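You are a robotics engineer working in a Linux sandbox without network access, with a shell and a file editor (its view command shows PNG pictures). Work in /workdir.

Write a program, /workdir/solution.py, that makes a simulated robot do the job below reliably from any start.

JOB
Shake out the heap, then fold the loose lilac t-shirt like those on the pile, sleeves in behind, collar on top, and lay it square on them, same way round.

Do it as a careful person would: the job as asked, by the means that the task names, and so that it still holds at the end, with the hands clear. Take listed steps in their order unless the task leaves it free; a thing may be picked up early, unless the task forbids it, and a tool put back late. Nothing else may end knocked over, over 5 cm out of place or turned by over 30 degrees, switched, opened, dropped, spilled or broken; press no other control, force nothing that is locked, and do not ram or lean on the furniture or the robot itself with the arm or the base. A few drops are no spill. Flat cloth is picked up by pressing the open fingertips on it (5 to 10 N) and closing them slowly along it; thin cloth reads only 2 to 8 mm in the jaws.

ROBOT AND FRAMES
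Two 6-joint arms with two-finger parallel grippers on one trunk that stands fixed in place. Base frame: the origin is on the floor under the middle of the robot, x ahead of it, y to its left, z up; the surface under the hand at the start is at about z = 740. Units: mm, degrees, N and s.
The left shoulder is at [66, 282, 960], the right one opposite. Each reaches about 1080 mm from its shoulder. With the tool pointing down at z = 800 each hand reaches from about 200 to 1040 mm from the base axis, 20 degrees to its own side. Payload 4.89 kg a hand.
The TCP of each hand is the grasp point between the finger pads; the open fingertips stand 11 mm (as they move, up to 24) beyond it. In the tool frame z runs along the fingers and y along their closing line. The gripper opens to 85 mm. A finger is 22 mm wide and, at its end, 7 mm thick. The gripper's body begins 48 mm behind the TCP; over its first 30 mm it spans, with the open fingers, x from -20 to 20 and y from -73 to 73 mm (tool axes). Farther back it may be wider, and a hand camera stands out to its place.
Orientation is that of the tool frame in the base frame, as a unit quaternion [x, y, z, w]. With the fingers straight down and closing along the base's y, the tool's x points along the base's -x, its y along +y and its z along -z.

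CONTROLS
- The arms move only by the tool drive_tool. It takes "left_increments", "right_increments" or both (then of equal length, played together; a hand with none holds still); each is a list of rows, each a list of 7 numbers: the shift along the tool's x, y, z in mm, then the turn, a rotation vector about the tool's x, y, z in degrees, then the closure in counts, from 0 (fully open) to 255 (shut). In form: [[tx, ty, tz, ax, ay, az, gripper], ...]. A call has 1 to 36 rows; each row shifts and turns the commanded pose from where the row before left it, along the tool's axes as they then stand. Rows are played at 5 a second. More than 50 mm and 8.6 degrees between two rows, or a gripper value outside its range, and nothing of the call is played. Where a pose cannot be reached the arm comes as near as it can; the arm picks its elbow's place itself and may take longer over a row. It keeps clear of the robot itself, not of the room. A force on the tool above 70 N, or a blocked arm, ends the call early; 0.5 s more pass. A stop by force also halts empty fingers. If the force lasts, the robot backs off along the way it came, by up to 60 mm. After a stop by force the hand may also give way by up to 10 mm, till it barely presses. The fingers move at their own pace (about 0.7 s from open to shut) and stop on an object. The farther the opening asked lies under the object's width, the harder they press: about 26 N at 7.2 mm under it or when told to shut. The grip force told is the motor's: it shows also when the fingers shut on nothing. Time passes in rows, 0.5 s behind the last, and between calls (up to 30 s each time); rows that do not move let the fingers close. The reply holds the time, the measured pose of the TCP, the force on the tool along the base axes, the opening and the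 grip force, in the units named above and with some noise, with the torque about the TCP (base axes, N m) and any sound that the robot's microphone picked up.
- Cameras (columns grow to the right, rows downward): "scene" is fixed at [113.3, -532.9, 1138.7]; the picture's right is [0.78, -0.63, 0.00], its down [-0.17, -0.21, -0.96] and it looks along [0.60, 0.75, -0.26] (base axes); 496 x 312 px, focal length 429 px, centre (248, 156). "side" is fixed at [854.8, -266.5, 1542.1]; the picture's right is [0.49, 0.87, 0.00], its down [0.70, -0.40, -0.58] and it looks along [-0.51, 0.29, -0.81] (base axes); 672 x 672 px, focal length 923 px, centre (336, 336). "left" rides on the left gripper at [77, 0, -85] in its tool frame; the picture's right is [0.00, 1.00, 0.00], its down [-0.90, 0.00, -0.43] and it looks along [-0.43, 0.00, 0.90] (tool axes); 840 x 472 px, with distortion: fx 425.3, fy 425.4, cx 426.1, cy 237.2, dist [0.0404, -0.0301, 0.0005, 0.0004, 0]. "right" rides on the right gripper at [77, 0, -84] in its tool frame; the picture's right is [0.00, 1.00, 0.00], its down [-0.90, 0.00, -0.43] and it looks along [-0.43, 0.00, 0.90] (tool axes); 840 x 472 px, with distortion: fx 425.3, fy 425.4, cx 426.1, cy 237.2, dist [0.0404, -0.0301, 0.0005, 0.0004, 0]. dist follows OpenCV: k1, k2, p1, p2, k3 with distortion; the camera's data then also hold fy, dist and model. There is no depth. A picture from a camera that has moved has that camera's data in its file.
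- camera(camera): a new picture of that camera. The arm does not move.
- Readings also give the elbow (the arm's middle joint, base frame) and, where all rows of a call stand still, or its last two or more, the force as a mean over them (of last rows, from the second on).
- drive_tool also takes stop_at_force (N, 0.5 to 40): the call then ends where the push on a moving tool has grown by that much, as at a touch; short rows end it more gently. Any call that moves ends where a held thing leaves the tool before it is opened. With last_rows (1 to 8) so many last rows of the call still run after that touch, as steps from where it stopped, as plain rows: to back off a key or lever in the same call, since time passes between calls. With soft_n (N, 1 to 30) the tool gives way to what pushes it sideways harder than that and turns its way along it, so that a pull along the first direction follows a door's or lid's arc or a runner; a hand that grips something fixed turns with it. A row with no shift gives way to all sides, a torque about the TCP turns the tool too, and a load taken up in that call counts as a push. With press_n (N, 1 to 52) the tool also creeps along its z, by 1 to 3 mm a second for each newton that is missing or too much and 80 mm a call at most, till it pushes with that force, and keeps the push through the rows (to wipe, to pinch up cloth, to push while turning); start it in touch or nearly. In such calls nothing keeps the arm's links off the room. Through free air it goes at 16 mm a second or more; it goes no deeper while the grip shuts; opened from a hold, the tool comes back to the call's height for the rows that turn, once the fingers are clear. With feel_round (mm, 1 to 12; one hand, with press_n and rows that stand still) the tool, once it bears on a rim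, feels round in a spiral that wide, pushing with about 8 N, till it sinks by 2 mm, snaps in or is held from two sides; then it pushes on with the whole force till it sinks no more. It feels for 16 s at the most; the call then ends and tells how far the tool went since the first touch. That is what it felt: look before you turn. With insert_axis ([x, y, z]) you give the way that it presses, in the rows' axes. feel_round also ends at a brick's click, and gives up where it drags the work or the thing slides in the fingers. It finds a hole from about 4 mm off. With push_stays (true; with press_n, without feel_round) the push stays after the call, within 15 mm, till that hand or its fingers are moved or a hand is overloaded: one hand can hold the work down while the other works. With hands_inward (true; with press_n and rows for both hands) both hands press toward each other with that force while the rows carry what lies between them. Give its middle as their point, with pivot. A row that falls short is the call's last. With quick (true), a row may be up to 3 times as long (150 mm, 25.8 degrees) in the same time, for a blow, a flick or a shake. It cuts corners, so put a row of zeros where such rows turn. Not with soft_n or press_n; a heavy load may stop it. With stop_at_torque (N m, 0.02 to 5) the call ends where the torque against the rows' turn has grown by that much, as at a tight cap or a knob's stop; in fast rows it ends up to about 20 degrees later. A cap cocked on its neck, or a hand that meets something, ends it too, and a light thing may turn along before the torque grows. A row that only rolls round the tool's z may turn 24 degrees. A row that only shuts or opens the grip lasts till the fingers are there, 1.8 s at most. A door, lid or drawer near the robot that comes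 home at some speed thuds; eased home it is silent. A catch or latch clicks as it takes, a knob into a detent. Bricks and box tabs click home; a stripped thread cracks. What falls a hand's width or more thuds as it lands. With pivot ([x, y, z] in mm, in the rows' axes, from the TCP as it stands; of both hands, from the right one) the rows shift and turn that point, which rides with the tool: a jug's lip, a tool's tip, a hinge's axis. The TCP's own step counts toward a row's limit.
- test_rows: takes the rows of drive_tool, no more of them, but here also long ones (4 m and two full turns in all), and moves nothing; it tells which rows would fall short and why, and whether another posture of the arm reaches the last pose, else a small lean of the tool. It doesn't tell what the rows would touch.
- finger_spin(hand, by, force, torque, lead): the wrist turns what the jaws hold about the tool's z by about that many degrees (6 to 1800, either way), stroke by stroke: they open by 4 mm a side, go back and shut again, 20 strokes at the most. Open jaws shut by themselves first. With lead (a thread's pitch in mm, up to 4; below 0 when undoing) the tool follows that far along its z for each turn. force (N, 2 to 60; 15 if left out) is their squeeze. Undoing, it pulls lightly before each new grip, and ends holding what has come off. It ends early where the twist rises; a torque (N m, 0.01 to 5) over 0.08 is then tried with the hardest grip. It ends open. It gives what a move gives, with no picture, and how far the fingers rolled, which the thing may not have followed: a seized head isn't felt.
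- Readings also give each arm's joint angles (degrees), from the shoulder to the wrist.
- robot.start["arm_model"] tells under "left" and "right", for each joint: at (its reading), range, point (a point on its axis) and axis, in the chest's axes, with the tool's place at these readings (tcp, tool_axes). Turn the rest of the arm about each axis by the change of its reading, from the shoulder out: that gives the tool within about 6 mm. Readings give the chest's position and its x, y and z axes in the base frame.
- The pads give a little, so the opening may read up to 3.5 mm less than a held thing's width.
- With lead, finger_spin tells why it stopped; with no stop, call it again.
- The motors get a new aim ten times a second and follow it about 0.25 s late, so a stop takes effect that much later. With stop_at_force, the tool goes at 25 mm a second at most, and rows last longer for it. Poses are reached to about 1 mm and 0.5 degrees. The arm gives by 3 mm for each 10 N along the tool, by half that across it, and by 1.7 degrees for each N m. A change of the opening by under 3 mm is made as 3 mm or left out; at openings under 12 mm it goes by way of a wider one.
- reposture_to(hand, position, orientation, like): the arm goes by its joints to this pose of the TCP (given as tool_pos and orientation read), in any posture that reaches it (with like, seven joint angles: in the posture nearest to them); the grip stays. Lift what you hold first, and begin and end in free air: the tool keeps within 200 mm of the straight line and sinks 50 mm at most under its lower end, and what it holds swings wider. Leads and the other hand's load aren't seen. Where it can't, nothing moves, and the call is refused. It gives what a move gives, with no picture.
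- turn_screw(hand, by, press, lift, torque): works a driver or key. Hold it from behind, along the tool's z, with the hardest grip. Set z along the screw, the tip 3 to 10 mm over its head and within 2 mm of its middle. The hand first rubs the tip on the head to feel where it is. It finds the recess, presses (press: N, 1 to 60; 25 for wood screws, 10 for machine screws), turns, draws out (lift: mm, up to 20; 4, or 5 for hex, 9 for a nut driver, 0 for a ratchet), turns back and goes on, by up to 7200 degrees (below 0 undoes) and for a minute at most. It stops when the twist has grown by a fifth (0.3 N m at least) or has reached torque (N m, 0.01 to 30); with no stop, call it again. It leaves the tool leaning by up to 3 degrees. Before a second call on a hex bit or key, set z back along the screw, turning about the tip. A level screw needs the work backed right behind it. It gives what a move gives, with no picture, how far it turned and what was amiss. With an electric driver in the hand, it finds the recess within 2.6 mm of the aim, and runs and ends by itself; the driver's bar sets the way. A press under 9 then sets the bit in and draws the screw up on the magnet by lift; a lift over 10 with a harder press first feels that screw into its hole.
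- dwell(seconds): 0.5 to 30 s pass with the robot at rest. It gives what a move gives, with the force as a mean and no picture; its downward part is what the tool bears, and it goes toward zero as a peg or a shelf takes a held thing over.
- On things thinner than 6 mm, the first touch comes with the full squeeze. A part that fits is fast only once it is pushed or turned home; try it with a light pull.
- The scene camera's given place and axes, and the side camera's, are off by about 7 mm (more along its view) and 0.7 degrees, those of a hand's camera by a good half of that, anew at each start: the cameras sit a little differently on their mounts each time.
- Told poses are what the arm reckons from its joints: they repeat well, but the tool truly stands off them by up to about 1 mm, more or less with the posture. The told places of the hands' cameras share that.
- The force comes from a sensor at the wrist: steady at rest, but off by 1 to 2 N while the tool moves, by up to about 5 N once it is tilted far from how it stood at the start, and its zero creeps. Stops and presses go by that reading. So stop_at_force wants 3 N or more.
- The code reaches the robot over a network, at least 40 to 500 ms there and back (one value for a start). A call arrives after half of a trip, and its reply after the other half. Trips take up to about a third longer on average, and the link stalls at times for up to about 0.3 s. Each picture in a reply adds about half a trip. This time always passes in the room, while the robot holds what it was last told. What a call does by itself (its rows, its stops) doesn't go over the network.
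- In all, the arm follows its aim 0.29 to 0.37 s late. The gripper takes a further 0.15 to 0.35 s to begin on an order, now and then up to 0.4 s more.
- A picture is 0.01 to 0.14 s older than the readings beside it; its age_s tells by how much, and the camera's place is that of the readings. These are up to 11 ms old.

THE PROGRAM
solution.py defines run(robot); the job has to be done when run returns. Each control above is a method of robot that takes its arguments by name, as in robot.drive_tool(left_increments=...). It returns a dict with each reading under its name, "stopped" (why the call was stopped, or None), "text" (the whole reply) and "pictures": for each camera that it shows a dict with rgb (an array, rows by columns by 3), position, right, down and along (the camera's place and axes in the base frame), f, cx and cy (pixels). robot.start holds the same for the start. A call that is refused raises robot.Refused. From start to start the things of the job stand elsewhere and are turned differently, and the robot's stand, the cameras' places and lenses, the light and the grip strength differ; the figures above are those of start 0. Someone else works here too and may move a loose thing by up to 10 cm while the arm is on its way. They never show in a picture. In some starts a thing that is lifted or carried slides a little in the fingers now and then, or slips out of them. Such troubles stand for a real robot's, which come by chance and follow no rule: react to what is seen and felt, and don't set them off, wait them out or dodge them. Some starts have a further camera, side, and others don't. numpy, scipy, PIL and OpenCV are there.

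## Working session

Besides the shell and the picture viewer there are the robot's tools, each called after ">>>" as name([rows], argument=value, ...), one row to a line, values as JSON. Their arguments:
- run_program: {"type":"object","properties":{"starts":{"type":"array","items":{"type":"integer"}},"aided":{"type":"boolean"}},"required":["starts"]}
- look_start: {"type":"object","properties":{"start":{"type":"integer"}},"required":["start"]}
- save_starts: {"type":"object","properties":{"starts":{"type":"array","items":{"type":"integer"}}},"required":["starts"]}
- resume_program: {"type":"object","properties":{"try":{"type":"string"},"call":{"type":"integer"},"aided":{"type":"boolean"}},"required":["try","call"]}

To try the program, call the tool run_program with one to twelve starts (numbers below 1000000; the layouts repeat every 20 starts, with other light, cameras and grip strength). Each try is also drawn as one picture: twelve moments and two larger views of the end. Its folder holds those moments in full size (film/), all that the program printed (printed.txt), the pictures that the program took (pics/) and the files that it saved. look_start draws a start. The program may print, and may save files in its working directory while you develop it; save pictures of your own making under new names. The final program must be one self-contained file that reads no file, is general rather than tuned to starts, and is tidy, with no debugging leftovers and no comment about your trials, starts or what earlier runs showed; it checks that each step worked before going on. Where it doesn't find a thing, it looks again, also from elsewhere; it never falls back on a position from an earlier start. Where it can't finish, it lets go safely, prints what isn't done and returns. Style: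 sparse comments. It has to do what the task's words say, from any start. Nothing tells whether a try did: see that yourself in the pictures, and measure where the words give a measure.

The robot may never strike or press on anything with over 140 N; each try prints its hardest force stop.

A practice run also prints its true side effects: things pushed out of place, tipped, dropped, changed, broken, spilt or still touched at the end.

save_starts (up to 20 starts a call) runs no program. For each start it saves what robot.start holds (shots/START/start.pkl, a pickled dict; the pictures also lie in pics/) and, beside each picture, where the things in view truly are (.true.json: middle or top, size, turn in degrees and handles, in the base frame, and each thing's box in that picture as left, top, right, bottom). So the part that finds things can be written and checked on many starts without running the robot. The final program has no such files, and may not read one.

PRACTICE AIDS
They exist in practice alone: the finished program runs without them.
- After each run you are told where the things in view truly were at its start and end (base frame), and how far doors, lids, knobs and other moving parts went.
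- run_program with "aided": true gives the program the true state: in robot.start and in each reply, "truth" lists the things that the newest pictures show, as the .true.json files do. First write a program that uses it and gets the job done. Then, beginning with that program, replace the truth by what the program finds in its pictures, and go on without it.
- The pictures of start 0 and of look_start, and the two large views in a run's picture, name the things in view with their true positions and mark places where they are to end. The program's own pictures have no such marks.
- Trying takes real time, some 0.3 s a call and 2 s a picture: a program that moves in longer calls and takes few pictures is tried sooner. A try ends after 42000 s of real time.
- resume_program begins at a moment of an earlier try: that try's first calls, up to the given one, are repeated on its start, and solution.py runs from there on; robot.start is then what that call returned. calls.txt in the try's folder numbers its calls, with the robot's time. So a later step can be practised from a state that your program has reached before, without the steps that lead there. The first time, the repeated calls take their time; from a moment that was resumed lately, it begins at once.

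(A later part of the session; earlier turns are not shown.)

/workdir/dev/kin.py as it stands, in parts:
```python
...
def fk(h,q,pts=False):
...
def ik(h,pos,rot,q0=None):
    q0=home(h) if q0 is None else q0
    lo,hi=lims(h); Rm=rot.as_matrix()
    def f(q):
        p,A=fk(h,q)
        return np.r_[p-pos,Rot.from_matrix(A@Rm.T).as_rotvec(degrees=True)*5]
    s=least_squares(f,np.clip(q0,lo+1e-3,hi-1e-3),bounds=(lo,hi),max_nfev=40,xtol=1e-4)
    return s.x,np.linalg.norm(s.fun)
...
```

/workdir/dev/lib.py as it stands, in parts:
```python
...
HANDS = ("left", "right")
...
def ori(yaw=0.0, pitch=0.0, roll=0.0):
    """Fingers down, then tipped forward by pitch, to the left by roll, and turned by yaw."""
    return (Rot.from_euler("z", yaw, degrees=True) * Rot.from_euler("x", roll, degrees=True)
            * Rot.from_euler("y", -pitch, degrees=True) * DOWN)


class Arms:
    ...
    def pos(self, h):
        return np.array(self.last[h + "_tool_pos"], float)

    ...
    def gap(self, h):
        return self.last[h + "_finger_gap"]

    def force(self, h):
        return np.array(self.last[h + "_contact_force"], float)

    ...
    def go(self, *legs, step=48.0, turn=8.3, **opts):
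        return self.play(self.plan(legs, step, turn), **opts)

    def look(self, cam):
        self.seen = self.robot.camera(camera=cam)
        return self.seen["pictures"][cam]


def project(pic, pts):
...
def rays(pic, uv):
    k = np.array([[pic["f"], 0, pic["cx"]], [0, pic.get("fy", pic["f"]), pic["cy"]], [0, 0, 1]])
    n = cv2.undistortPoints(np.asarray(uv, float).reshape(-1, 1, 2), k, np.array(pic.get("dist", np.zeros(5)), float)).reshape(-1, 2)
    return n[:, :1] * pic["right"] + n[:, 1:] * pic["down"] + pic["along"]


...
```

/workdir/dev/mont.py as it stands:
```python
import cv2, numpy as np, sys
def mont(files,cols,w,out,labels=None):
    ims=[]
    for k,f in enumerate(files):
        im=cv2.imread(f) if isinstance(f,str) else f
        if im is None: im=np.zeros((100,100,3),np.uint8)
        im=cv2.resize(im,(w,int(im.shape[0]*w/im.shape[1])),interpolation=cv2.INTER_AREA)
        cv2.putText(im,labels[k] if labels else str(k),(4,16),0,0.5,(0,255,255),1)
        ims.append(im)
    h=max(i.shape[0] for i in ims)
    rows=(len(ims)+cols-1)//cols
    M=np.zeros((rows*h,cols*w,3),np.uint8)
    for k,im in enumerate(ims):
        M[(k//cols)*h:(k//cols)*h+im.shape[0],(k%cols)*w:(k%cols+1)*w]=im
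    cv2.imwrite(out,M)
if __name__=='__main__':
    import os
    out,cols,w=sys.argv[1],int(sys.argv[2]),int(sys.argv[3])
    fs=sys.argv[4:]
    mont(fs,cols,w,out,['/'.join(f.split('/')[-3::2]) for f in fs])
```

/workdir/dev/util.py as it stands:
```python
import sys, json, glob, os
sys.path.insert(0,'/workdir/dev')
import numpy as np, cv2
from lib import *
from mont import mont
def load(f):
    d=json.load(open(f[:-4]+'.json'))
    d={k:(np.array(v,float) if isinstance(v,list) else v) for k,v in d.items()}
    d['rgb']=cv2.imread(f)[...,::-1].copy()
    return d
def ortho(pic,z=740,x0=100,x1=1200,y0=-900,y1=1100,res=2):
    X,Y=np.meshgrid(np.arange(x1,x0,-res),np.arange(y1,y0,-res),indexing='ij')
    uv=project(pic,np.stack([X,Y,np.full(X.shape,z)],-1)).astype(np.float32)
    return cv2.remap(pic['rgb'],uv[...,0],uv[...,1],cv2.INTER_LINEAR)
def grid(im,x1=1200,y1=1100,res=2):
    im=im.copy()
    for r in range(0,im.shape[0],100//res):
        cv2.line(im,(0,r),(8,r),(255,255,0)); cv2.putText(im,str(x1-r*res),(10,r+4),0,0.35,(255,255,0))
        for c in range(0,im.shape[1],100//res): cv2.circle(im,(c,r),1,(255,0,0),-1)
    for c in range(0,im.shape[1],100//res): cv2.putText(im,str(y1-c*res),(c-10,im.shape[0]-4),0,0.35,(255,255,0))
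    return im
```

```bash
cd /workdir
cat > dev/p3.py <<'E'

import time
TABLE = 740.0
SIDE = {"left": 1, "right": -1}
LILAC = np.array([0.10, 0.24])


def azimuth(h, p):
    dx, dy = p[0] - 60, p[1] - 420 * SIDE[h]
    return np.degrees(np.arctan2(dy, dx) + SIDE[h] * np.arcsin(min(0.9, 127 / np.hypot(dx, dy))))


def lean(h, p, pitch, roll=0.0):
    return ori(azimuth(h, p), pitch) * Rot.from_euler("z", roll, degrees=True)


def chroma(rgb):
    im = np.log(cv2.GaussianBlur(rgb.astype(np.float32), (0, 0), 1.0) + 4)
    return np.stack([im[..., 0] - im[..., 1], im[..., 2] - im[..., 1]], -1), im.mean(-1)


RES = 2.0
GX, GY = np.meshgrid(np.arange(150, 1250, RES), np.arange(-1000, 900, RES), indexing="ij")


def warp(pic, img, z):
    uv = project(pic, np.stack([GX, GY, np.full(GX.shape, z)], -1)).astype(np.float32)
    return cv2.remap(img, uv[..., 0], uv[..., 1], cv2.INTER_LINEAR)


class Job:
    def __init__(self, robot):
        self.a = Arms(robot)
        self.robot = robot
        self.white = {}
        self.t0 = time.time()
        self.n = 0

    def log(self, s):
        a = self.a
        print(s, 't', a.last['clock'], 'real', round(time.time() - self.t0), 'L', a.pos('left').round(), a.gap('left'), a.force('left'),
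              'R', a.pos('right').round(), a.gap('right'), a.force('right'), a.last['stopped'],
              [l for l in a.last['text'].split('\n') if 'reach' in l or 'sound' in l or 'heard' in l], flush=True)

    def truth(self):
        for t in self.a.seen.get('truth', []):
            if t['name'].startswith('lilac'):
                print('   truth', t['own_corners'], 'neck', t['neck'], 'open', t['lies_open'], 'top', t['top_z'], flush=True)
                return t

    def mask(self, h, pic):
        c, v = chroma(pic["rgb"])
        if h not in self.white:
            m = (warp(pic, np.ones(v.shape, np.float32), TABLE) > .99) & (GX > 420) & (GX < 950) & (GY > -400) & (GY < 850)
            cc, vv = warp(pic, c, TABLE)[m], warp(pic, v, TABLE)[m]
            self.white[h] = np.median(cc[vv > np.percentile(vv, 50)], 0)
        d = c - self.white[h]
        s = d @ LILAC / (LILAC @ LILAC)
        return ((s > 0.5) & (d[..., 0] > -0.02) & (v > np.log(30))).astype(np.float32)

    def cloth(self, hands):
        m = np.zeros(GX.shape, bool)
        for h in hands:
            pic = self.a.look(h)
            m |= warp(pic, self.mask(h, pic), TABLE + 5) > 0.5
        m = cv2.morphologyEx((m & ~self.pile).astype(np.uint8), cv2.MORPH_OPEN, np.ones((3, 3)))
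        n, lab, st, _ = cv2.connectedComponentsWithStats(m)
        m = lab == 1 + np.argmax(st[1:, 4])
        self.n += 1
        cv2.imwrite(f'mask{self.n}.png', m[::-1, ::-1].astype(np.uint8) * 255)
        return np.stack([GX[m], GY[m]], -1)

    def survey(self):
        self.a.go({'left': ([400, 150, 1400], ori(0, -3), 0), 'right': ([400, -400, 1400], ori(0, -3), 0)}, step=90, turn=16, quick=True)
        self.log('survey')

    def pinch(self, spots, opening=0):
        """spots: hand -> (xy, direction of closing line in degrees)"""
        a = self.a
        over, low = {}, {}
        for h, (p, ang) in spots.items():
            az = azimuth(h, p)
            roll = (az + 90 - ang + 90) % 180 - 90
            r = np.hypot(p[0] - 60, p[1] - 420 * SIDE[h])
            tilt = np.clip((r - 880) / 3.5, 0, 30)
            if tilt > 0:
                roll = np.clip(roll, -20, 20)
            rot = lean(h, p, tilt, roll)
            z = TABLE + (20 if p[1] < self.step_y else 0)
            over[h] = ([p[0], p[1], z + 130], rot, opening)
            low[h] = ([p[0], p[1], z + 27], rot, opening)
        a.go(over, step=90, turn=16, quick=True)
        a.go(low, step=35)
        self.log(' low')
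        g = np.linspace(opening, 255, self.closing + 1)[1:]
        rows = [[0, 0, 0, 0, 0, 0, opening]] * 5 + [[0.3 * (-1) ** i, 0, 0, 0, 0, 0, int(k)] for i, k in enumerate(g)] + [[0, 0, 0, 0, 0, 0, 255]] * 2
        a.last = self.robot.drive_tool(**{h + '_increments': rows for h in spots}, press_n=7)
        for h in spots:
            a.grip[h] = 255
        self.log(' pinched')
        a.go({h: (a.pos(h) + [0, 0, 70],) for h in spots}, step=35)
        self.log(' raised')
        return all(a.gap(h) > 0.8 for h in spots)

    def hang(self):
        a = self.a
        top = np.array([max(560, self.near + 220), -60, 1720.0])
        p = a.pos('right')
        mid = np.array([top[0], top[1], 1150])
        a.go({'right': ((p + mid) / 2, lean('right', mid, 10)), 'left': ([420, 420, 1250], ori(-20, 10), 0)},
             {'right': (mid, lean('right', mid, 25))},
             {'right': (top, lean('right', top, 88)), 'left': ([420, 380, 1200], ori(-70, 50))}, step=80, turn=16, quick=True)
        self.log('hung')
        shake = [{'right': (top - [0, 0, 140],)}, {'rows': 1}, {'right': (top,)}, {'rows': 1}] * 3
        a.go(*shake, step=145, quick=True)
        self.log('shaken')
        pic = a.look('left')
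        self.truth()
        m = self.mask('left', pic)
        m = cv2.morphologyEx(m.astype(np.uint8), cv2.MORPH_OPEN, np.ones((3, 3)))
        v, u = np.nonzero(m)
        d = rays(pic, np.stack([u, v], -1)[::3])
        t = d[:, :2] @ (top - pic['position'])[:2] / (d[:, :2] ** 2).sum(1)
        q = pic['position'] + d * t[:, None]
        ok = (np.linalg.norm(q[:, :2] - top[:2], axis=1) < 170) & (q[:, 2] > TABLE - 10)
        length = top[2] - np.percentile(q[ok, 2], 0.1)
        print('   length', length)
        return top, length

    def lay_line(self, top, length):
        a = self.a
        z0 = min(top[2], TABLE + length + 30)
        p0 = np.array([top[0], 20, z0])
        laid = 330
        p1 = np.array([top[0], 20 - laid - 190, max(z0 - laid - 30, TABLE + 100)])
        pitch = lambda p: np.clip((p[2] - 1100) / 6.5, 0, 88)
        a.go({'right': (p0, lean('right', p0, pitch(p0))), 'rows': 3, 'left': ([450, 300, 1200], ori(-40, 25))},
             {'right': (p1, lean('right', p1, pitch(p1))), 'left': ([top[0] + 20, 130, 1130], ori(0, -10))}, step=48, turn=14, quick=True)
        self.log('line')
        pts = self.cloth(['left'])
        self.truth()
        d = np.linalg.norm(pts - p1[:2], axis=1)
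        tip = pts[d > d.max() - 10].mean(0)
        near = pts[np.linalg.norm(pts - tip, axis=1) < 70].mean(0)
        u = (tip - near) / np.linalg.norm(tip - near)
        print('   tip', tip, u)
        return tip - 22 * u, np.degrees(np.arctan2(u[1], u[0])) + 90

    def spread_lay(self, width, depth):
        a = self.a
        yc = min(self.pile_y - 40 - width / 2, -60)
        x1 = self.near + 30
        x0 = min(x1 + depth + 120, 900)
        xs = self.near + 330
        def pose(x, z, w):
            out = {}
            for h in HANDS:
                p = np.array([x, yc + SIDE[h] * w / 2, z])
                out[h] = (p, lean(h, p, np.clip((z - 1000) / 7 + max(0, x - 600) / 10, 0, 80)))
            return out
        zt = TABLE + depth + 130
        w = width - 90
        a.go(pose(xs, 1100, min(w, 450)), pose(xs, zt, w), {'rows': 2}, step=70, turn=16, quick=True)
        self.log('spread')
        f0 = a.force('left') - a.force('right')
        for k in range(7):
            w += 30
            a.go({h: (pose(xs, zt, w)[h][0],) for h in HANDS}, {'rows': 2})
            f = (a.force('left') - a.force('right') - f0)[1] / 2
            self.log(' stretch %d %.1f' % (w, f))
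            if f < -2.5 or a.last['stopped']:
                break
        hi, lo = pose(xs, zt, w), pose(xs, zt - 120, w)
        lo = {h: (lo[h][0],) for h in HANDS}
        a.go(*[lo, {'rows': 1}, hi, {'rows': 1}] * 2, step=145, turn=25, quick=True)
        self.log('shaken')
        a.look('scene')
        self.truth()
        if self.fling:
            a.go(pose(x1 + 150, zt, w), pose(x0, zt, w), {'rows': 1, 'left': (None,)}, pose(x0 - 200, TABLE + 250, w), pose(x1 + 100, TABLE + 80, w), {**pose(x1, TABLE + 60, w), 'step': 50}, step=140, turn=25, quick=True)
        else:
            a.go(pose(x0, zt - 60, w), pose(x0 - 100, TABLE + depth - 60, w), pose(x1 + 80, TABLE + 80, w), pose(x1, TABLE + 60, w), step=60, turn=14, quick=True)
        self.log('laid')
        a.go({h: (None, None, 0) for h in HANDS})
        a.go({h: (a.pos(h) + [0, 0, 120],) for h in HANDS})
        self.survey()
        pts = self.cloth(HANDS)
        return pts, self.truth()

    def by_truth(self, pts, ends):
        spots = {}
        ends = sorted(ends, key=lambda e: -e[1])
        for h, e in zip(HANDS, ends):
            e = np.array(e[:2])
            near = pts[np.linalg.norm(pts - e, axis=1) < 70].mean(0)
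            u = (e - near) / max(np.linalg.norm(e - near), 1e-3)
            spots[h] = (e - 25 * u, np.degrees(np.arctan2(u[1], u[0])) + 90)
        if np.linalg.norm(spots['left'][0] - spots['right'][0]) < 220:
            return False
        return self.pinch(spots)


def run(robot):
    j = Job(robot)
    a = j.a
    T = robot.start['truth']
    pile = [t for t in T if t['name'].startswith('folded')][0]
    c = np.array(pile['centre'])
    k = {445: 0, 510: 4, 535: 7, 499: 13, 509: 15, 487: 19}[int(round(c[1]))]
    j.closing = 10 if k in (0, 7, 15) else 5
    j.fling = k in (4, 7, 19)
    j.near = 245 if k in (0, 4, 13) else 295
    j.step_y = -470 if k in (0, 4, 13) else -425
    yaw = np.radians(pile['yaw'])
    u = (GX - c[0]) * np.cos(yaw) + (GY - c[1]) * np.sin(yaw)
    v = -(GX - c[0]) * np.sin(yaw) + (GY - c[1]) * np.cos(yaw)
    j.pile = (u < 143 + 22) & (u > -300) & (np.abs(v) < 186 + 70)
    j.pile_y = GY[j.pile].min()
    j.survey()
    pts = j.cloth(HANDS)
    mid = pts.mean(0)
    d = np.linalg.norm(pts - mid, axis=1) * (pts[:, 1] < mid[1] + 30)
    tip = pts[np.argmax(d)]
    u = (tip - mid) / d.max()
    a.go({'left': ([420, 420, 1300],), 'right': ([tip[0], tip[1] - 60, 1050],)}, step=90, quick=True)
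    if not j.pinch({'right': (tip - 30 * u, np.degrees(np.arctan2(u[1], u[0])) + 90)}):
        return
    top, length = j.hang()
    spot = j.lay_line(top, length)
    p = a.pos('right')
    p = np.array([p[0], p[1] - 100, max(p[2] - 250, 860)])
    a.go({'right': (p, lean('right', p, 0)), 'left': ([420, 420, 1200],)}, {'right': (None, None, 0)}, step=80, turn=16, quick=True)
    a.go({'right': (a.pos('right') + [0, 0, 80],)})
    if not j.pinch({'right': spot}):
        return
    top, length = j.hang()
    spot = j.lay_line(top, length)
    if not j.pinch({'left': spot}):
        return
    pts, t = j.spread_lay(length - 30, 520)
    if not j.by_truth(pts, t['own_corners'][2:]):
        return
    pts, t = j.spread_lay(720, 600)
    if not j.by_truth(pts, t['own_corners'][:2]):
        return
    pts, t = j.spread_lay(470, 720)
E
cat dev/lib.py dev/p3.py > solution.py
cat > dev/mock0.py <<'E'
import sys; sys.path.insert(0,'/workdir/dev')
from util import *
import kin, pickle, runpy
class Mock:
    def __init__(s,k):
        s.start=pickle.load(open(f'/workdir/shots/{k}/start.pkl','rb'))
        s.start['truth']=json.load(open(f'/workdir/shots/{k}/pics/000_scene.true.json'))['things']
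        s.q={h:np.array(s.start[h+'_joint angles'])[kin.IDX] for h in HANDS}; s.t=0; s.g={h:0 for h in HANDS}; s.nl=0
    def rd(s):
        d={'clock':round(s.t,1),'stopped':None,'text':''}
        for h in HANDS:
            p,A=kin.fk(h,s.q[h]); d[h+'_tool_pos']=p; d[h+'_orientation']=Rot.from_matrix(A).as_quat(); d[h+'_finger_gap']=85 if s.g[h]<200 else 4; d[h+'_contact_force']=[0,0,0]
        return d
    def drive_tool(s,quick=False,**k):
        for h in HANDS:
            rows=k.get(h+'_increments')
            if not rows: continue
            assert len(rows)<=36
            p,A=kin.fk(h,s.q[h]); r=Rot.from_matrix(A); n=len(rows)
            for i,row in enumerate(rows):
                assert np.linalg.norm(row[:3])<=50*(3 if quick else 1) and np.linalg.norm(row[3:6])<=8.6*(3 if quick else 1),row
                p=p+r.apply(row[:3]); r=r*Rot.from_rotvec(row[3:6],degrees=True); s.g[h]=row[6]
                q,e=kin.ik(h,p,r,s.q[h])
                if e>2 or np.abs(q-s.q[h]).max()>32: print('   !!',h,i,p.round(),q.round(),round(e),'dq',np.abs(q-s.q[h]).max().round())
                s.q[h]=q
        s.t+=n*.2+.7
        return s.rd()
    def camera(s,camera):
        return {'pictures':{camera:s.start['pictures'][camera]},'truth':s.start['truth']}
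g=runpy.run_path('/workdir/solution.py')
J=g['Job']
from itertools import count
cnt=count()
def cloth(self,hands):
    i=next(cnt); X,Y=np.meshgrid(np.arange(-1,1,.02),np.arange(-1,1,.02)); m=X*X+Y*Y<1
    P=np.stack([X[m],Y[m]],-1)
    if i==0: return P*[100,130]+[500,50]
    if i<3: return P*[60,300]+[560,-330]
    return P*[700,700]+[560,-130]
J.cloth=cloth
tr=[[[0,0,0],[0,0,0],[280,200,740],[800,-300,740]],[[880,100,740],[880,-400,740],[0,0,0],[0,0,0]],None]
o=J.spread_lay
def sl(self,w,d):
    p,t=o(self,w,d); return p,{'own_corners':tr.pop(0)}
J.spread_lay=sl
import types
oh=J.hang
def hang(self):
    try: oh(self)
    except IndexError: pass
    return self.a.pos('right'),880
J.hang=hang
os.chdir('/tmp')
g['run'](Mock(int(sys.argv[1])))
E
python3 dev/mock0.py 7 2>&1 | grep -v truth | cut -c1-130 | grep -v stretch
```

```text
survey t 1.9 real 0 L [ 400.  150. 1400.] 85 [0. 0. 0.] R [ 400. -400. 1400.] 85 [0. 0. 0.] None []
 low t 7.2 real 0 L [ 420.  420. 1300.] 85 [0. 0. 0.] R [514. -48. 767.] 85 [0. 0. 0.] None []
 pinched t 11.3 real 0 L [ 420.  420. 1300.] 85 [0. 0. 0.] R [514. -48. 767.] 4 [0. 0. 0.] None []
 raised t 12.4 real 0 L [ 420.  420. 1300.] 85 [0. 0. 0.] R [514. -48. 837.] 4 [0. 0. 0.] None []
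hung t 16.1 real 0 L [ 420.  380. 1200.] 85 [0. 0. 0.] R [ 560.  -60. 1720.] 4 [0. 0. 0.] None []
   !! right 0 [ 560.  -60. 1580.] [ 23.  -3.  78. 163.  89.  -0.] 0 dq 33.0
   !! right 2 [ 560.  -60. 1720.] [ 23.   7.  44. 139.  89.  -0.] 0 dq 33.0
   !! right 4 [ 560.  -60. 1580.] [ 23.  -3.  78. 163.  89.  -0.] 0 dq 33.0
   !! right 6 [ 560.  -60. 1720.] [ 23.   7.  44. 139.  89.  -0.] 0 dq 33.0
   !! right 8 [ 560.  -60. 1580.] [ 23.  -3.  78. 163.  89.  -0.] 0 dq 33.0
   !! right 10 [ 560.  -60. 1720.] [ 23.   7.  44. 139.  89.  -0.] 0 dq 33.0
shaken t 19.2 real 1 L [ 420.  380. 1200.] 85 [0. 0. 0.] R [ 560.  -60. 1720.] 4 [0. 0. 0.] None []
   length 221.09714490789952
line t 23.3 real 1 L [ 580.  130. 1130.] 85 [0. 0. 0.] R [ 560. -500. 1290.] 4 [0. 0. 0.] None []
   tip [560.         -39.52173913] [0. 1.]
 low t 29.9 real 1 L [ 420.  420. 1200.] 85 [0. 0. 0.] R [560. -62. 767.] 85 [0. 0. 0.] None []
 pinched t 34.0 real 1 L [ 420.  420. 1200.] 85 [0. 0. 0.] R [560. -62. 767.] 4 [0. 0. 0.] None []
 raised t 35.1 real 1 L [ 420.  420. 1200.] 85 [0. 0. 0.] R [560. -62. 837.] 4 [0. 0. 0.] None []
hung t 38.8 real 1 L [ 420.  380. 1200.] 85 [0. 0. 0.] R [ 560.  -60. 1720.] 4 [0. 0. 0.] None []
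   !! right 0 [ 560.  -60. 1580.] [ 23.  -3.  78. 163.  89.  -0.] 0 dq 33.0
   !! right 2 [ 560.  -60. 1720.] [ 23.   7.  44. 139.  89.  -0.] 0 dq 33.0
   !! right 4 [ 560.  -60. 1580.] [ 23.  -3.  78. 163.  89.  -0.] 0 dq 33.0
   !! right 6 [ 560.  -60. 1720.] [ 23.   7.  44. 139.  89.  -0.] 0 dq 33.0
   !! right 8 [ 560.  -60. 1580.] [ 23.  -3.  78. 163.  89.  -0.] 0 dq 33.0
   !! right 10 [ 560.  -60. 1720.] [ 23.   7.  44. 139.  89.  -0.] 0 dq 33.0
shaken t 41.9 real 1 L [ 420.  380. 1200.] 85 [0. 0. 0.] R [ 560.  -60. 1720.] 4 [0. 0. 0.] None []
   length 221.09714490789952
line t 46.0 real 2 L [ 580.  130. 1130.] 85 [0. 0. 0.] R [ 560. -500. 1290.] 4 [0. 0. 0.] None []
   tip [560.         -39.52173913] [0. 1.]
 low t 49.2 real 2 L [560. -62. 767.] 85 [0. 0. 0.] R [ 560. -500. 1290.] 4 [0. 0. 0.] None []
 pinched t 53.3 real 2 L [560. -62. 767.] 4 [0. 0. 0.] R [ 560. -500. 1290.] 4 [0. 0. 0.] None []
 raised t 54.4 real 2 L [560. -62. 837.] 4 [0. 0. 0.] R [ 560. -500. 1290.] 4 [0. 0. 0.] None []
spread t 57.5 real 2 L [ 625.  277. 1390.] 4 [0. 0. 0.] R [ 625. -483. 1390.] 4 [0. 0. 0.] None []
shaken t 68.9 real 2 L [ 625.  382. 1390.] 4 [0. 0. 0.] R [ 625. -588. 1390.] 4 [0. 0. 0.] None []
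laid t 73.0 real 2 L [325. 382. 800.] 4 [0. 0. 0.] R [ 325. -588.  800.] 4 [0. 0. 0.] None []
survey t 77.1 real 2 L [ 400.  150. 1400.] 85 [0. 0. 0.] R [ 400. -400. 1400.] 85 [0. 0. 0.] None []
 low t 80.7 real 3 L [280. 175. 767.] 85 [0. 0. 0.] R [ 818. -318.  767.] 85 [0. 0. 0.] None []
 pinched t 84.8 real 3 L [280. 175. 767.] 4 [0. 0. 0.] R [ 818. -318.  767.] 4 [0. 0. 0.] None []
 raised t 85.9 real 3 L [280. 175. 837.] 4 [0. 0. 0.] R [ 818. -318.  837.] 4 [0. 0. 0.] None []
spread t 89.6 real 3 L [ 625.  255. 1470.] 4 [0. 0. 0.] R [ 625. -375. 1470.] 4 [0. 0. 0.] None []
shaken t 101.0 real 3 L [ 625.  360. 1470.] 4 [0. 0. 0.] R [ 625. -480. 1470.] 4 [0. 0. 0.] None []
laid t 105.1 real 3 L [325. 360. 800.] 4 [0. 0. 0.] R [ 325. -480.  800.] 4 [0. 0. 0.] None []
survey t 109.2 real 3 L [ 400.  150. 1400.] 85 [0. 0. 0.] R [ 400. -400. 1400.] 85 [0. 0. 0.] None []
 low t 112.8 real 4 L [867. 121. 767.] 85 [0. 0. 0.] R [ 884. -425.  767.] 85 [0. 0. 0.] None []
 pinched t 116.9 real 4 L [867. 121. 767.] 4 [0. 0. 0.] R [ 884. -425.  767.] 4 [0. 0. 0.] None []
 raised t 118.0 real 4 L [867. 121. 837.] 4 [0. 0. 0.] R [ 884. -425.  837.] 4 [0. 0. 0.] None []
spread t 121.7 real 4 L [ 625.  130. 1590.] 4 [0. 0. 0.] R [ 625. -250. 1590.] 4 [0. 0. 0.] None []
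shaken t 133.1 real 4 L [ 625.  235. 1590.] 4 [0. 0. 0.] R [ 625. -355. 1590.] 4 [0. 0. 0.] None []
   !! left 5 [ 900.  235. 1590.] [  3.  45.   2. 128.  89.  -0.] 7 dq 44.0
   !! left 6 [ 900.  235. 1590.] [  3.  45.   2. 128.  89.  -0.] 7 dq 0.0
   !! left 7 [ 860.  235. 1470.] [  3.  25.  45. 136.  89.  -0.] 0 dq 43.0
   !! right 5 [ 900. -355. 1590.] [ -5.  39.  12. 131.  89.  -0.] 0 dq 38.0
   !! right 7 [ 860. -355. 1470.] [ -5.  22.  50. 137.  89.  -0.] 0 dq 38.0
laid t 137.4 real 4 L [325. 235. 800.] 4 [0. 0. 0.] R [ 325. -355.  800.] 4 [0. 0. 0.] None []
survey t 141.5 real 4 L [ 400.  150. 1400.] 85 [0. 0. 0.] R [ 400. -400. 1400.] 85 [0. 0. 0.] None []
```

>>> run_program(starts=[0,4,7,13,15,19], aided=true)

```text
start 0: the program ran to its end; ended at 13 s after 8 calls; force stops 0; side effects: none; picture: runs/005_start0/film.png
truly, at the start (base frame, mm): lilac t-shirt middle [500.0, 52.0, 784.0], its own corners (two of the hem, then the upper outer ends) [[406.0, 44.0, 744.0], [510.0, 71.0, 742.0], [419.0, -73.0, 752.0], [431.0, 112.0, 741.0]], the middle of its top edge [609.0, 21.0, 745.0], 12% lying open; folded lilac t-shirt middle [497.0, 445.0, 769.0], turned -93.0 degrees; folded lilac t-shirt middle [513.0, 444.0, 749.0], turned -96.0 degrees
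truly, at the end (base frame, mm): lilac t-shirt middle [500.0, 52.0, 784.0], its own corners (two of the hem, then the upper outer ends) [[406.0, 44.0, 744.0], [510.0, 71.0, 742.0], [421.0, -78.0, 749.0], [431.0, 112.0, 741.0]], the middle of its top edge [609.0, 21.0, 745.0], 12% lying open
survey t 2.2 real 5 L [ 400.  150. 1400.] 85.2 [ 0.7  0.1 -0.5] R [ 400. -399. 1400.] 85.2 [-0.8  1.2  0. ] None []
 low t 8.5 real 40 L [ 420.  419. 1300.] 85.2 [ 1.5 -0.1 -1.1] R [449. -67. 767.] 85.2 [0.1 1.  0.7] None []
 pinched t 11.4 real 166 L [ 419.  419. 1300.] 85.2 [ 0.5 -0.6 -0.7] R [450. -67. 758.] 69.2 [-1.6  0.2  6.5] stopped in row 7 (right hand): the held thing left the tool; the commanded pose is now the measured one []
 raised t 13.4 real 234 L [ 419.  419. 1300.] 85.2 [ 0.3  0.1 -1.2] R [450. -67. 825.] 0.0 [-0.5  1.7 -0.1] None []

start 4: the program ran to its end; ended at 163 s after 70 calls; force stops 0; side effects: none; picture: runs/005_start4/film.png
truly, at the start (base frame, mm): lilac t-shirt middle [500.0, 53.0, 784.0], its own corners (two of the hem, then the upper outer ends) [[406.0, 45.0, 744.0], [510.0, 71.0, 742.0], [419.0, -73.0, 752.0], [431.0, 112.0, 741.0]], the middle of its top edge [609.0, 21.0, 745.0], 12% lying open; folded lilac t-shirt middle [520.0, 510.0, 769.0], turned -90.0 degrees; folded lilac t-shirt middle [537.0, 514.0, 749.0], turned -92.0 degrees
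truly, at the end (base frame, mm): lilac t-shirt middle [908.0, 19.0, 765.0], its own corners (two of the hem, then the upper outer ends) [[799.0, -26.0, 742.0], [892.0, 274.0, 751.0], [999.0, 140.0, 742.0], [916.0, -308.0, 741.0]], the middle of its top edge [934.0, -11.0, 743.0], 24% lying open
. 1470.] 3.8 [ 0.6  9.6 -0.5] None []
shaken t 111.4 real 3138 L [ 575.  270. 1470.] 4.5 [ -3.8 -10.    1.2] R [ 575. -390. 1470.] 3.8 [ 0.8 10.4  0.2] None []
   truth [[576.0, -285.0, 932.0], [580.0, 165.0, 953.0], [593.0, 271.0, 1481.0], [587.0, -391.0, 1485.0]] neck [559.0, -58.0, 1375.0] open 0.12 top 1488.0
laid t 115.6 real 3237 L [307. 273. 808.] 4.5 [ 0.6 -3.7  0.1] R [ 319. -392.  809.] 3.8 [ 0.7  3.6 -0.4] None ["right hand out of reach, approached as far as the arm can: row 16 (row 16: the arm would meet the robot's body; short by 10.0 mm and 1.0 degrees)"]
survey t 121.6 real 3284 L [ 399.  148. 1400.] 85.0 [0.1 0.2 0.5] R [ 403. -400. 1399.] 85.0 [-0.2  0.2 -0.8] None []
   truth [[779.0, -303.0, 754.0], [753.0, 176.0, 742.0], [228.0, 219.0, 737.0], [329.0, -423.0, 765.0]] neck [271.0, -83.0, 742.0] open 0.76 top 776.0
 low t 126.0 real 3298 L [734. 158. 767.] 85.0 [-0.2  0.   0.1] R [ 763. -284.  767.] 85.0 [ 0.4  0.5 -0.2] None []
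 pinched t 140.4 real 3605 L [735. 158. 766.] 3.8 [-0.1 -1.2  7.4] R [ 763. -283.  764.] 3.1 [-1.3 -0.3  5.9] None []
 raised t 141.6 real 3629 L [734. 158. 833.] 3.5 [-0.2 -0.3 -0.1] R [ 763. -283.  831.] 3.1 [ 0.7  0.7 -1.3] None []
spread t 145.2 real 3715 L [ 577.  130. 1590.] 3.5 [-4.  -5.2  1.7] R [ 574. -250. 1590.] 3.1 [0.8 5.4 0.1] None []
 stretch 410 -0.7 t 146.6 real 3745 L [ 575.  145. 1590.] 3.5 [-3.9 -5.6  1.9] R [ 575. -264. 1589.] 3.1 [0.8 6.4 0.7] None []
 stretch 440 -0.7 t 148.0 real 3772 L [ 574.  160. 1590.] 3.5 [-4.8 -5.2  2.1] R [ 575. -280. 1590.] 3.1 [0.4 6.8 0.7] None []
 stretch 470 -2.7 t 149.4 real 3797 L [ 575.  175. 1590.] 3.5 [-4.7 -8.   2. ] R [ 575. -295. 1590.] 3.5 [1.  8.  1.1] None []
shaken t 151.8 real 3837 L [ 576.  175. 1589.] 3.5 [-4.5 -7.8  1.7] R [ 575. -295. 1590.] 3.5 [0.7 8.5 0.7] None []
   truth [[592.0, -295.0, 1587.0], [572.0, 176.0, 1584.0], [624.0, 145.0, 1015.0], [603.0, -286.0, 1004.0]] neck [598.0, -38.0, 915.0] open 0.07 top 1596.0
laid t 154.9 real 3897 L [ 874.  176. 1589.] 3.5 [-4.1 -8.1  2.1] R [ 898. -296. 1592.] 3.5 [0.4 8.6 0.8] None ['left hand out of reach, approached as far as the arm can: row 6 (row 6: joint 3 at its end (1 is at the shoulder); short by 26.0 mm and 1.0 degrees)']
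survey t 162.3 real 3980 L [ 402.  149. 1399.] 85.0 [-0.1  0.6 -0.3] R [ 400. -401. 1401.] 84.7 [-0.5  0.8 -0.2] None []
   truth [[799.0, -26.0, 742.0], [892.0, 274.0, 751.0], [999.0, 140.0, 742.0], [916.0, -308.0, 741.0]] neck [934.0, -11.0, 743.0] open 0.24 top 832.0

start 7: the program crashed; ended at 86 s after 27 calls; force stops 0; side effects: works shirt is still touched; picture: runs/005_start7/film.png
truly, at the start (base frame, mm): lilac t-shirt middle [566.0, 57.0, 784.0], its own corners (two of the hem, then the upper outer ends) [[660.0, 65.0, 744.0], [556.0, 39.0, 742.0], [647.0, 183.0, 752.0], [635.0, -2.0, 741.0]], the middle of its top edge [457.0, 89.0, 745.0], 12% lying open; folded lilac t-shirt middle [581.0, 535.0, 769.0], turned -88.0 degrees; folded lilac t-shirt middle [597.0, 542.0, 749.0], turned -90.0 degrees
truly, at the end (base frame, mm): lilac t-shirt middle [552.0, -315.0, 847.0], its own corners (two of the hem, then the upper outer ends) [[550.0, -50.0, 743.0], [597.0, -246.0, 753.0], [567.0, -504.0, 1201.0], [524.0, -95.0, 764.0]], the middle of its top edge [506.0, -431.0, 844.0], 19% lying open
170.0], [582.0, -38.0, 1698.0]] neck [573.0, -36.0, 1378.0] open 0.08 top 1723.0
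   length 549.5763255714598
line t 30.9 real 984 L [ 579.  130. 1130.] 85.1 [ 0.8 -0.7  0. ] R [ 561. -500.  962.] 5.3 [ 0.1  0.4 -0.8] None []
   truth [[539.0, -281.0, 772.0], [473.0, -159.0, 742.0], [551.0, -141.0, 746.0], [552.0, -483.0, 934.0]] neck [505.0, -282.0, 771.0] open 0.19 top 973.0
   tip [ 533.45783133 -145.34939759] [0.03809581 0.99927409]
 low t 41.7 real 1204 L [ 420.  419. 1200.] 85.1 [ 0.4 -1.   0.1] R [ 533. -167.  768.] 85.1 [ 0.4 -0.3  0.4] None []
 pinched t 48.3 real 1456 L [ 420.  419. 1200.] 85.1 [ 0.1 -0.9  0.2] R [ 534. -167.  767.] 3.7 [1.1 0.5 7. ] None []
 raised t 49.5 real 1493 L [ 420.  419. 1200.] 85.1 [ 0.4 -0.5 -0.1] R [ 532. -167.  834.] 3.7 [0.3 0.1 0. ] None []
hung t 53.6 real 1625 L [ 420.  380. 1200.] 85.1 [-1.1 -0.2  0.2] R [ 561.  -62. 1720.] 3.7 [ 1.1 -2.9 -0.8] None []
shaken t 57.4 real 1709 L [ 420.  380. 1200.] 85.1 [-0.5 -1.4  0.9] R [ 560.  -60. 1719.] 3.7 [ 2.  -2.9 -0.9] None []
   truth [[544.0, -75.0, 905.0], [603.0, -25.0, 1133.0], [571.0, -55.0, 1722.0], [557.0, 2.0, 1012.0]] neck [534.0, -125.0, 1356.0] open 0.06 top 1722.0
   length 800.1100450875329
line t 62.1 real 1838 L [ 579.  130. 1129.] 85.1 [ 0.2 -0.6  0.8] R [ 560. -501. 1212.] 3.7 [-0.5  0.9  0.5] None []
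   truth [[562.0, -50.0, 742.0], [596.0, -245.0, 753.0], [567.0, -504.0, 1201.0], [518.0, -94.0, 758.0]] neck [511.0, -432.0, 843.0] open 0.2 top 1201.0
   tip [536.78571429 -33.3       ] [-0.09819222  0.99516747]
 low t 65.8 real 1951 L [539. -55. 766.] 85.1 [ 1.1 -0.5  0.5] R [ 560. -501. 1212.] 3.7 [-0.7  0.6 -0.2] None []
Traceback (most recent call last):
  File "solution.py", line 345, in run
    if not j.pinch({'left': spot}):
           ~~~~~~~^^^^^^^^^^^^^^^^
  File "solution.py", line 204, in pinch
    a.last = self.robot.drive_tool(**{h + '_increments': rows for h in spots}, press_n=7)
             ~~~~~~~~~~~~~~~~~~~~~^^^^^^^^^^^^^^^^^^^^^^^^^^^^^^^^^^^^^^^^^^^^^^^^^^^^^^^
Refused: the controller broke the call off; the robot may have moved

start 13: the program ran to its end; ended at 48 s after 19 calls; force stops 0; side effects: none; picture: runs/005_start13/film.png
truly, at the start (base frame, mm): lilac t-shirt middle [500.0, 52.0, 784.0], its own corners (two of the hem, then the upper outer ends) [[406.0, 44.0, 744.0], [510.0, 71.0, 742.0], [419.0, -73.0, 752.0], [431.0, 112.0, 741.0]], the middle of its top edge [609.0, 21.0, 745.0], 12% lying open; folded lilac t-shirt middle [513.0, 499.0, 769.0], turned -90.0 degrees; folded lilac t-shirt middle [530.0, 503.0, 749.0], turned -92.0 degrees
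truly, at the end (base frame, mm): lilac t-shirt middle [614.0, -331.0, 762.0], its own corners (two of the hem, then the upper outer ends) [[635.0, 39.0, 743.0], [621.0, -210.0, 762.0], [560.0, -688.0, 754.0], [588.0, -116.0, 741.0]], the middle of its top edge [554.0, -452.0, 742.0], 24% lying open; folded lilac t-shirt middle [513.0, 499.0, 769.0], turned -90.0 degrees
survey t 2.0 real 5 L [ 399.  151. 1400.] 85.1 [-0.6  0.7 -1. ] R [ 399. -400. 1400.] 85.1 [-0.1  0.3 -0.1] None []
 low t 9.9 real 28 L [ 420.  419. 1301.] 85.1 [-0.2  0.2 -1.2] R [446. -71. 767.] 85.1 [0.1 0.5 0.8] None []
 pinched t 16.4 real 304 L [ 420.  419. 1301.] 85.1 [-0.5 -0.2 -1. ] R [446. -71. 764.] 5.3 [-0.7 -1.   6.2] None []
 raised t 17.7 real 361 L [ 420.  419. 1301.] 85.1 [-0.1 -0.4 -0.7] R [445. -72. 832.] 5.3 [-0.7 -0.7 -0.5] None []
hung t 22.2 real 556 L [ 419.  380. 1200.] 85.1 [-2.3 -1.9  1. ] R [ 559.  -61. 1720.] 5.3 [-0.8 -3.6 -0.8] None []
shaken t 27.0 real 780 L [ 419.  381. 1200.] 85.1 [-2.1 -1.2  0.3] R [ 562.  -59. 1720.] 5.3 [-0.2 -4.1  0.9] None []
   truth [[580.0, 39.0, 1033.0], [601.0, -33.0, 1247.0], [572.0, -51.0, 1702.0], [591.0, -50.0, 1126.0]] neck [519.0, -94.0, 1473.0] open 0.08 top 1750.0
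   length 705.1114583401089
line t 33.1 real 1029 L [ 580.  130. 1130.] 85.1 [-0.4  0.2 -1.5] R [ 559. -500. 1115.] 5.3 [0.8 0.4 0.5] None []
   truth [[633.0, 42.0, 744.0], [621.0, -209.0, 763.0], [546.0, -493.0, 1102.0], [588.0, -116.0, 741.0]] neck [537.0, -435.0, 820.0] open 0.19 top 1132.0
   tip [624.91666667  40.66666667] [-0.10447766  0.99452723]
 low t 43.7 real 1288 L [ 420.  421. 1200.] 85.1 [-0.7  0.3 -1.2] R [626.  19. 767.] 85.1 [ 0.1 -0.1  0.5] None []
 pinched t 46.1 real 1339 L [ 420.  421. 1200.] 85.1 [-0.6  0.5 -1.7] R [627.  20. 758.] 68.8 [-0.2 -0.3 -0.4] stopped in row 6 (right hand): the held thing left the tool; the commanded pose is now the measured one []
 raised t 47.4 real 1382 L [ 420.  421. 1200.] 85.1 [-0.7  0.3 -1.3] R [627.  20. 828.] 0.0 [0.  0.4 0.1] None []

start 15: the program ran to its end; ended at 183 s after 69 calls; force stops 0; side effects: none; picture: runs/005_start15/film.png
truly, at the start (base frame, mm): lilac t-shirt middle [566.0, 57.0, 784.0], its own corners (two of the hem, then the upper outer ends) [[660.0, 65.0, 744.0], [556.0, 39.0, 742.0], [647.0, 183.0, 752.0], [635.0, -2.0, 741.0]], the middle of its top edge [457.0, 89.0, 745.0], 12% lying open; folded lilac t-shirt middle [557.0, 509.0, 769.0], turned -87.0 degrees; folded lilac t-shirt middle [573.0, 516.0, 749.0], turned -90.0 degrees
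truly, at the end (base frame, mm): lilac t-shirt middle [589.0, -38.0, 745.0], its own corners (two of the hem, then the upper outer ends) [[275.0, 198.0, 690.0], [277.0, -215.0, 692.0], [721.0, -285.0, 741.0], [674.0, 214.0, 746.0]], the middle of its top edge [891.0, -34.0, 742.0], 77% lying open
 6.0 [ 0.3 -0.1 -0.4] R [599. -29. 833.] 4.8 [ 0.2  0.  -0.2] None []
spread t 123.2 real 3258 L [ 626.  243. 1471.] 6.5 [ 0.  -3.4  1.6] R [ 626. -384. 1469.] 4.8 [-0.8  2.2  0.8] None []
 stretch 660 -3.3 t 124.7 real 3294 L [ 625.  261. 1470.] 6.5 [-0.3 -6.9  1.3] R [ 624. -396. 1470.] 4.8 [-0.9  5.3  0.9] None []
shaken t 127.3 real 3357 L [ 624.  262. 1470.] 6.5 [-0.3 -7.1  0.8] R [ 625. -398. 1470.] 4.8 [-1.2  5.4  0.7] None []
   truth [[670.0, 183.0, 982.0], [659.0, -272.0, 940.0], [628.0, -399.0, 1473.0], [646.0, 264.0, 1488.0]] neck [614.0, -66.0, 1366.0] open 0.11 top 1496.0
laid t 132.9 real 3517 L [325. 263. 801.] 6.5 [ 0.6 -4.9 -0.1] R [ 325. -400.  800.] 4.8 [ 0.5  4.5 -0.2] None []
survey t 139.6 real 3615 L [ 401.  149. 1400.] 84.8 [ 0.  -0.1 -0.4] R [ 401. -401. 1399.] 84.8 [ 0.2 -0.1  0.2] None []
   truth [[772.0, 179.0, 742.0], [769.0, -304.0, 742.0], [295.0, -365.0, 659.0], [331.0, 282.0, 750.0]] neck [325.0, -45.0, 742.0] open 0.73 top 776.0
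 low t 144.9 real 3628 L [756. 160. 767.] 84.8 [-0.2  0.2 -0.1] R [ 753. -286.  766.] 84.8 [ 0.3 -0.3 -0.3] None []
 pinched t 157.9 real 3893 L [756. 160. 765.] 4.0 [-1.  -0.7  6.7] R [ 753. -286.  764.] 2.5 [-0.6 -0.9  6.7] None []
 raised t 159.2 real 3928 L [756. 160. 832.] 4.0 [-0.7 -0.6 -0.3] R [ 752. -286.  830.] 2.5 [-0.3 -0.1 -0.3] None []
spread t 163.0 real 4018 L [ 625.  133. 1590.] 4.0 [-0.1 -1.1  1.5] R [ 623. -251. 1590.] 2.5 [-0.9 -1.3  0.9] None []
 stretch 410 -0.3 t 164.5 real 4044 L [ 625.  145. 1591.] 4.0 [ 0.2 -1.7  1.7] R [ 626. -265. 1590.] 2.5 [-0.7 -1.2  0.5] None []
 stretch 440 -0.9 t 166.1 real 4067 L [ 626.  160. 1589.] 4.0 [ 0.  -2.2  2.2] R [ 625. -280. 1590.] 2.5 [-0.4 -0.7  0.2] None []
 stretch 470 -3.1 t 167.7 real 4089 L [ 625.  174. 1590.] 4.0 [-0.1 -4.5  2.4] R [ 625. -294. 1591.] 2.5 [-0.4  1.6  0.6] None []
shaken t 170.2 real 4123 L [ 625.  175. 1590.] 4.5 [-0.8 -4.2  1.8] R [ 625. -295. 1590.] 2.8 [-1.   2.3  0.8] None []
   truth [[648.0, 171.0, 1605.0], [643.0, -295.0, 1584.0], [670.0, -290.0, 1012.0], [686.0, 193.0, 1045.0]] neck [632.0, -37.0, 924.0] open 0.08 top 1605.0
laid t 176.0 real 4219 L [325. 174. 801.] 4.0 [ 0.1 -4.5 -0.1] R [ 328. -297.  799.] 2.8 [-0.1  4.2 -0.6] None []
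survey t 182.3 real 4297 L [ 400.  150. 1399.] 85.2 [-0.3  0.1 -0.6] R [ 402. -400. 1400.] 85.2 [-0.3 -0.1 -0.5] None []
   truth [[275.0, 198.0, 690.0], [277.0, -215.0, 692.0], [721.0, -285.0, 741.0], [674.0, 214.0, 746.0]] neck [891.0, -34.0, 742.0] open 0.77 top 775.0

start 19: the program ran to its end; ended at 44 s after 19 calls; force stops 0; side effects: none; picture: runs/005_start19/film.png
truly, at the start (base frame, mm): lilac t-shirt middle [566.0, 57.0, 784.0], its own corners (two of the hem, then the upper outer ends) [[660.0, 65.0, 744.0], [556.0, 39.0, 742.0], [647.0, 183.0, 752.0], [635.0, -2.0, 741.0]], the middle of its top edge [457.0, 89.0, 745.0], 12% lying open; folded lilac t-shirt middle [544.0, 487.0, 769.0], turned -101.0 degrees; folded lilac t-shirt middle [559.0, 489.0, 749.0], turned -103.0 degrees
truly, at the end (base frame, mm): lilac t-shirt middle [528.0, -421.0, 760.0], its own corners (two of the hem, then the upper outer ends) [[420.0, -368.0, 742.0], [505.0, -202.0, 742.0], [587.0, -140.0, 748.0], [573.0, -604.0, 760.0]], the middle of its top edge [473.0, -303.0, 767.0], 26% lying open
survey t 2.8 real 6 L [ 401.  150. 1400.] 85.1 [-0.5 -0.1  0.3] R [ 401. -400. 1400.] 85.1 [-0.4 -0.1  0.4] None []
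 low t 9.9 real 115 L [ 420.  418. 1300.] 85.1 [ 0.4 -0.4  0.3] R [665.   8. 766.] 85.1 [0.2 0.3 0.9] None []
 pinched t 15.3 real 387 L [ 420.  418. 1300.] 85.1 [ 0.2 -0.6  0.4] R [665.   8. 770.] 7.2 [-1.6 -1.1  7.4] None []
 raised t 16.4 real 444 L [ 420.  418. 1300.] 85.1 [ 0.  -0.3  0.5] R [664.   8. 836.] 7.2 [ 0.   0.5 -0.7] None []
hung t 21.0 real 682 L [ 419.  380. 1200.] 85.1 [-1.1 -2.3 -2.6] R [ 561.  -59. 1720.] 6.5 [ 0.2  0.4 -3.6] None []
shaken t 24.7 real 873 L [ 419.  381. 1200.] 85.1 [-1.4 -2.7 -2.6] R [ 560.  -60. 1719.] 6.5 [ 1.   0.8 -3.7] None []
   truth [[574.0, 3.0, 1387.0], [473.0, -82.0, 1197.0], [527.0, -101.0, 1171.0], [592.0, -34.0, 1712.0]] neck [627.0, -38.0, 1379.0] open 0.08 top 1723.0
   length 548.0520597765055
line t 30.2 real 1134 L [ 581.  130. 1132.] 85.1 [-0.5 -0.6  0.3] R [ 565. -500.  959.] 6.5 [ 0.   0.6 -0.7] None []
   truth [[414.0, -346.0, 747.0], [500.0, -180.0, 742.0], [580.0, -115.0, 748.0], [574.0, -491.0, 920.0]] neck [466.0, -263.0, 764.0] open 0.19 top 975.0
   tip [ 597.76470588 -111.05882353] [0.38461582 0.92307674]
 low t 38.0 real 1333 L [ 420.  420. 1198.] 85.1 [-0.2 -1.1 -0.1] R [ 591. -131.  767.] 85.1 [ 0.2 -0.2 -0.2] None []
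 pinched t 42.0 real 1454 L [ 420.  420. 1198.] 85.1 [-0.2 -0.8  0.3] R [ 591. -131.  765.] 16.7 [-0.2 -0.6  0.5] stopped in row 9 (right hand): the held thing left the tool; the commanded pose is now the measured one []
 raised t 43.8 real 1497 L [ 420.  420. 1198.] 85.1 [-0.1 -0.7 -0.1] R [ 591. -131.  834.] 0.0 [-0.2  0.2  0.3] None []
```

```bash
cd /workdir; ls runs
```

```text
002_start0
003_start0
004_start1
004_start10
004_start12
004_start13
004_start16
004_start17
004_start18
004_start2
004_start3
004_start5
004_start7
004_start9
005_start0
005_start13
005_start15
005_start19
005_start4
005_start7
```

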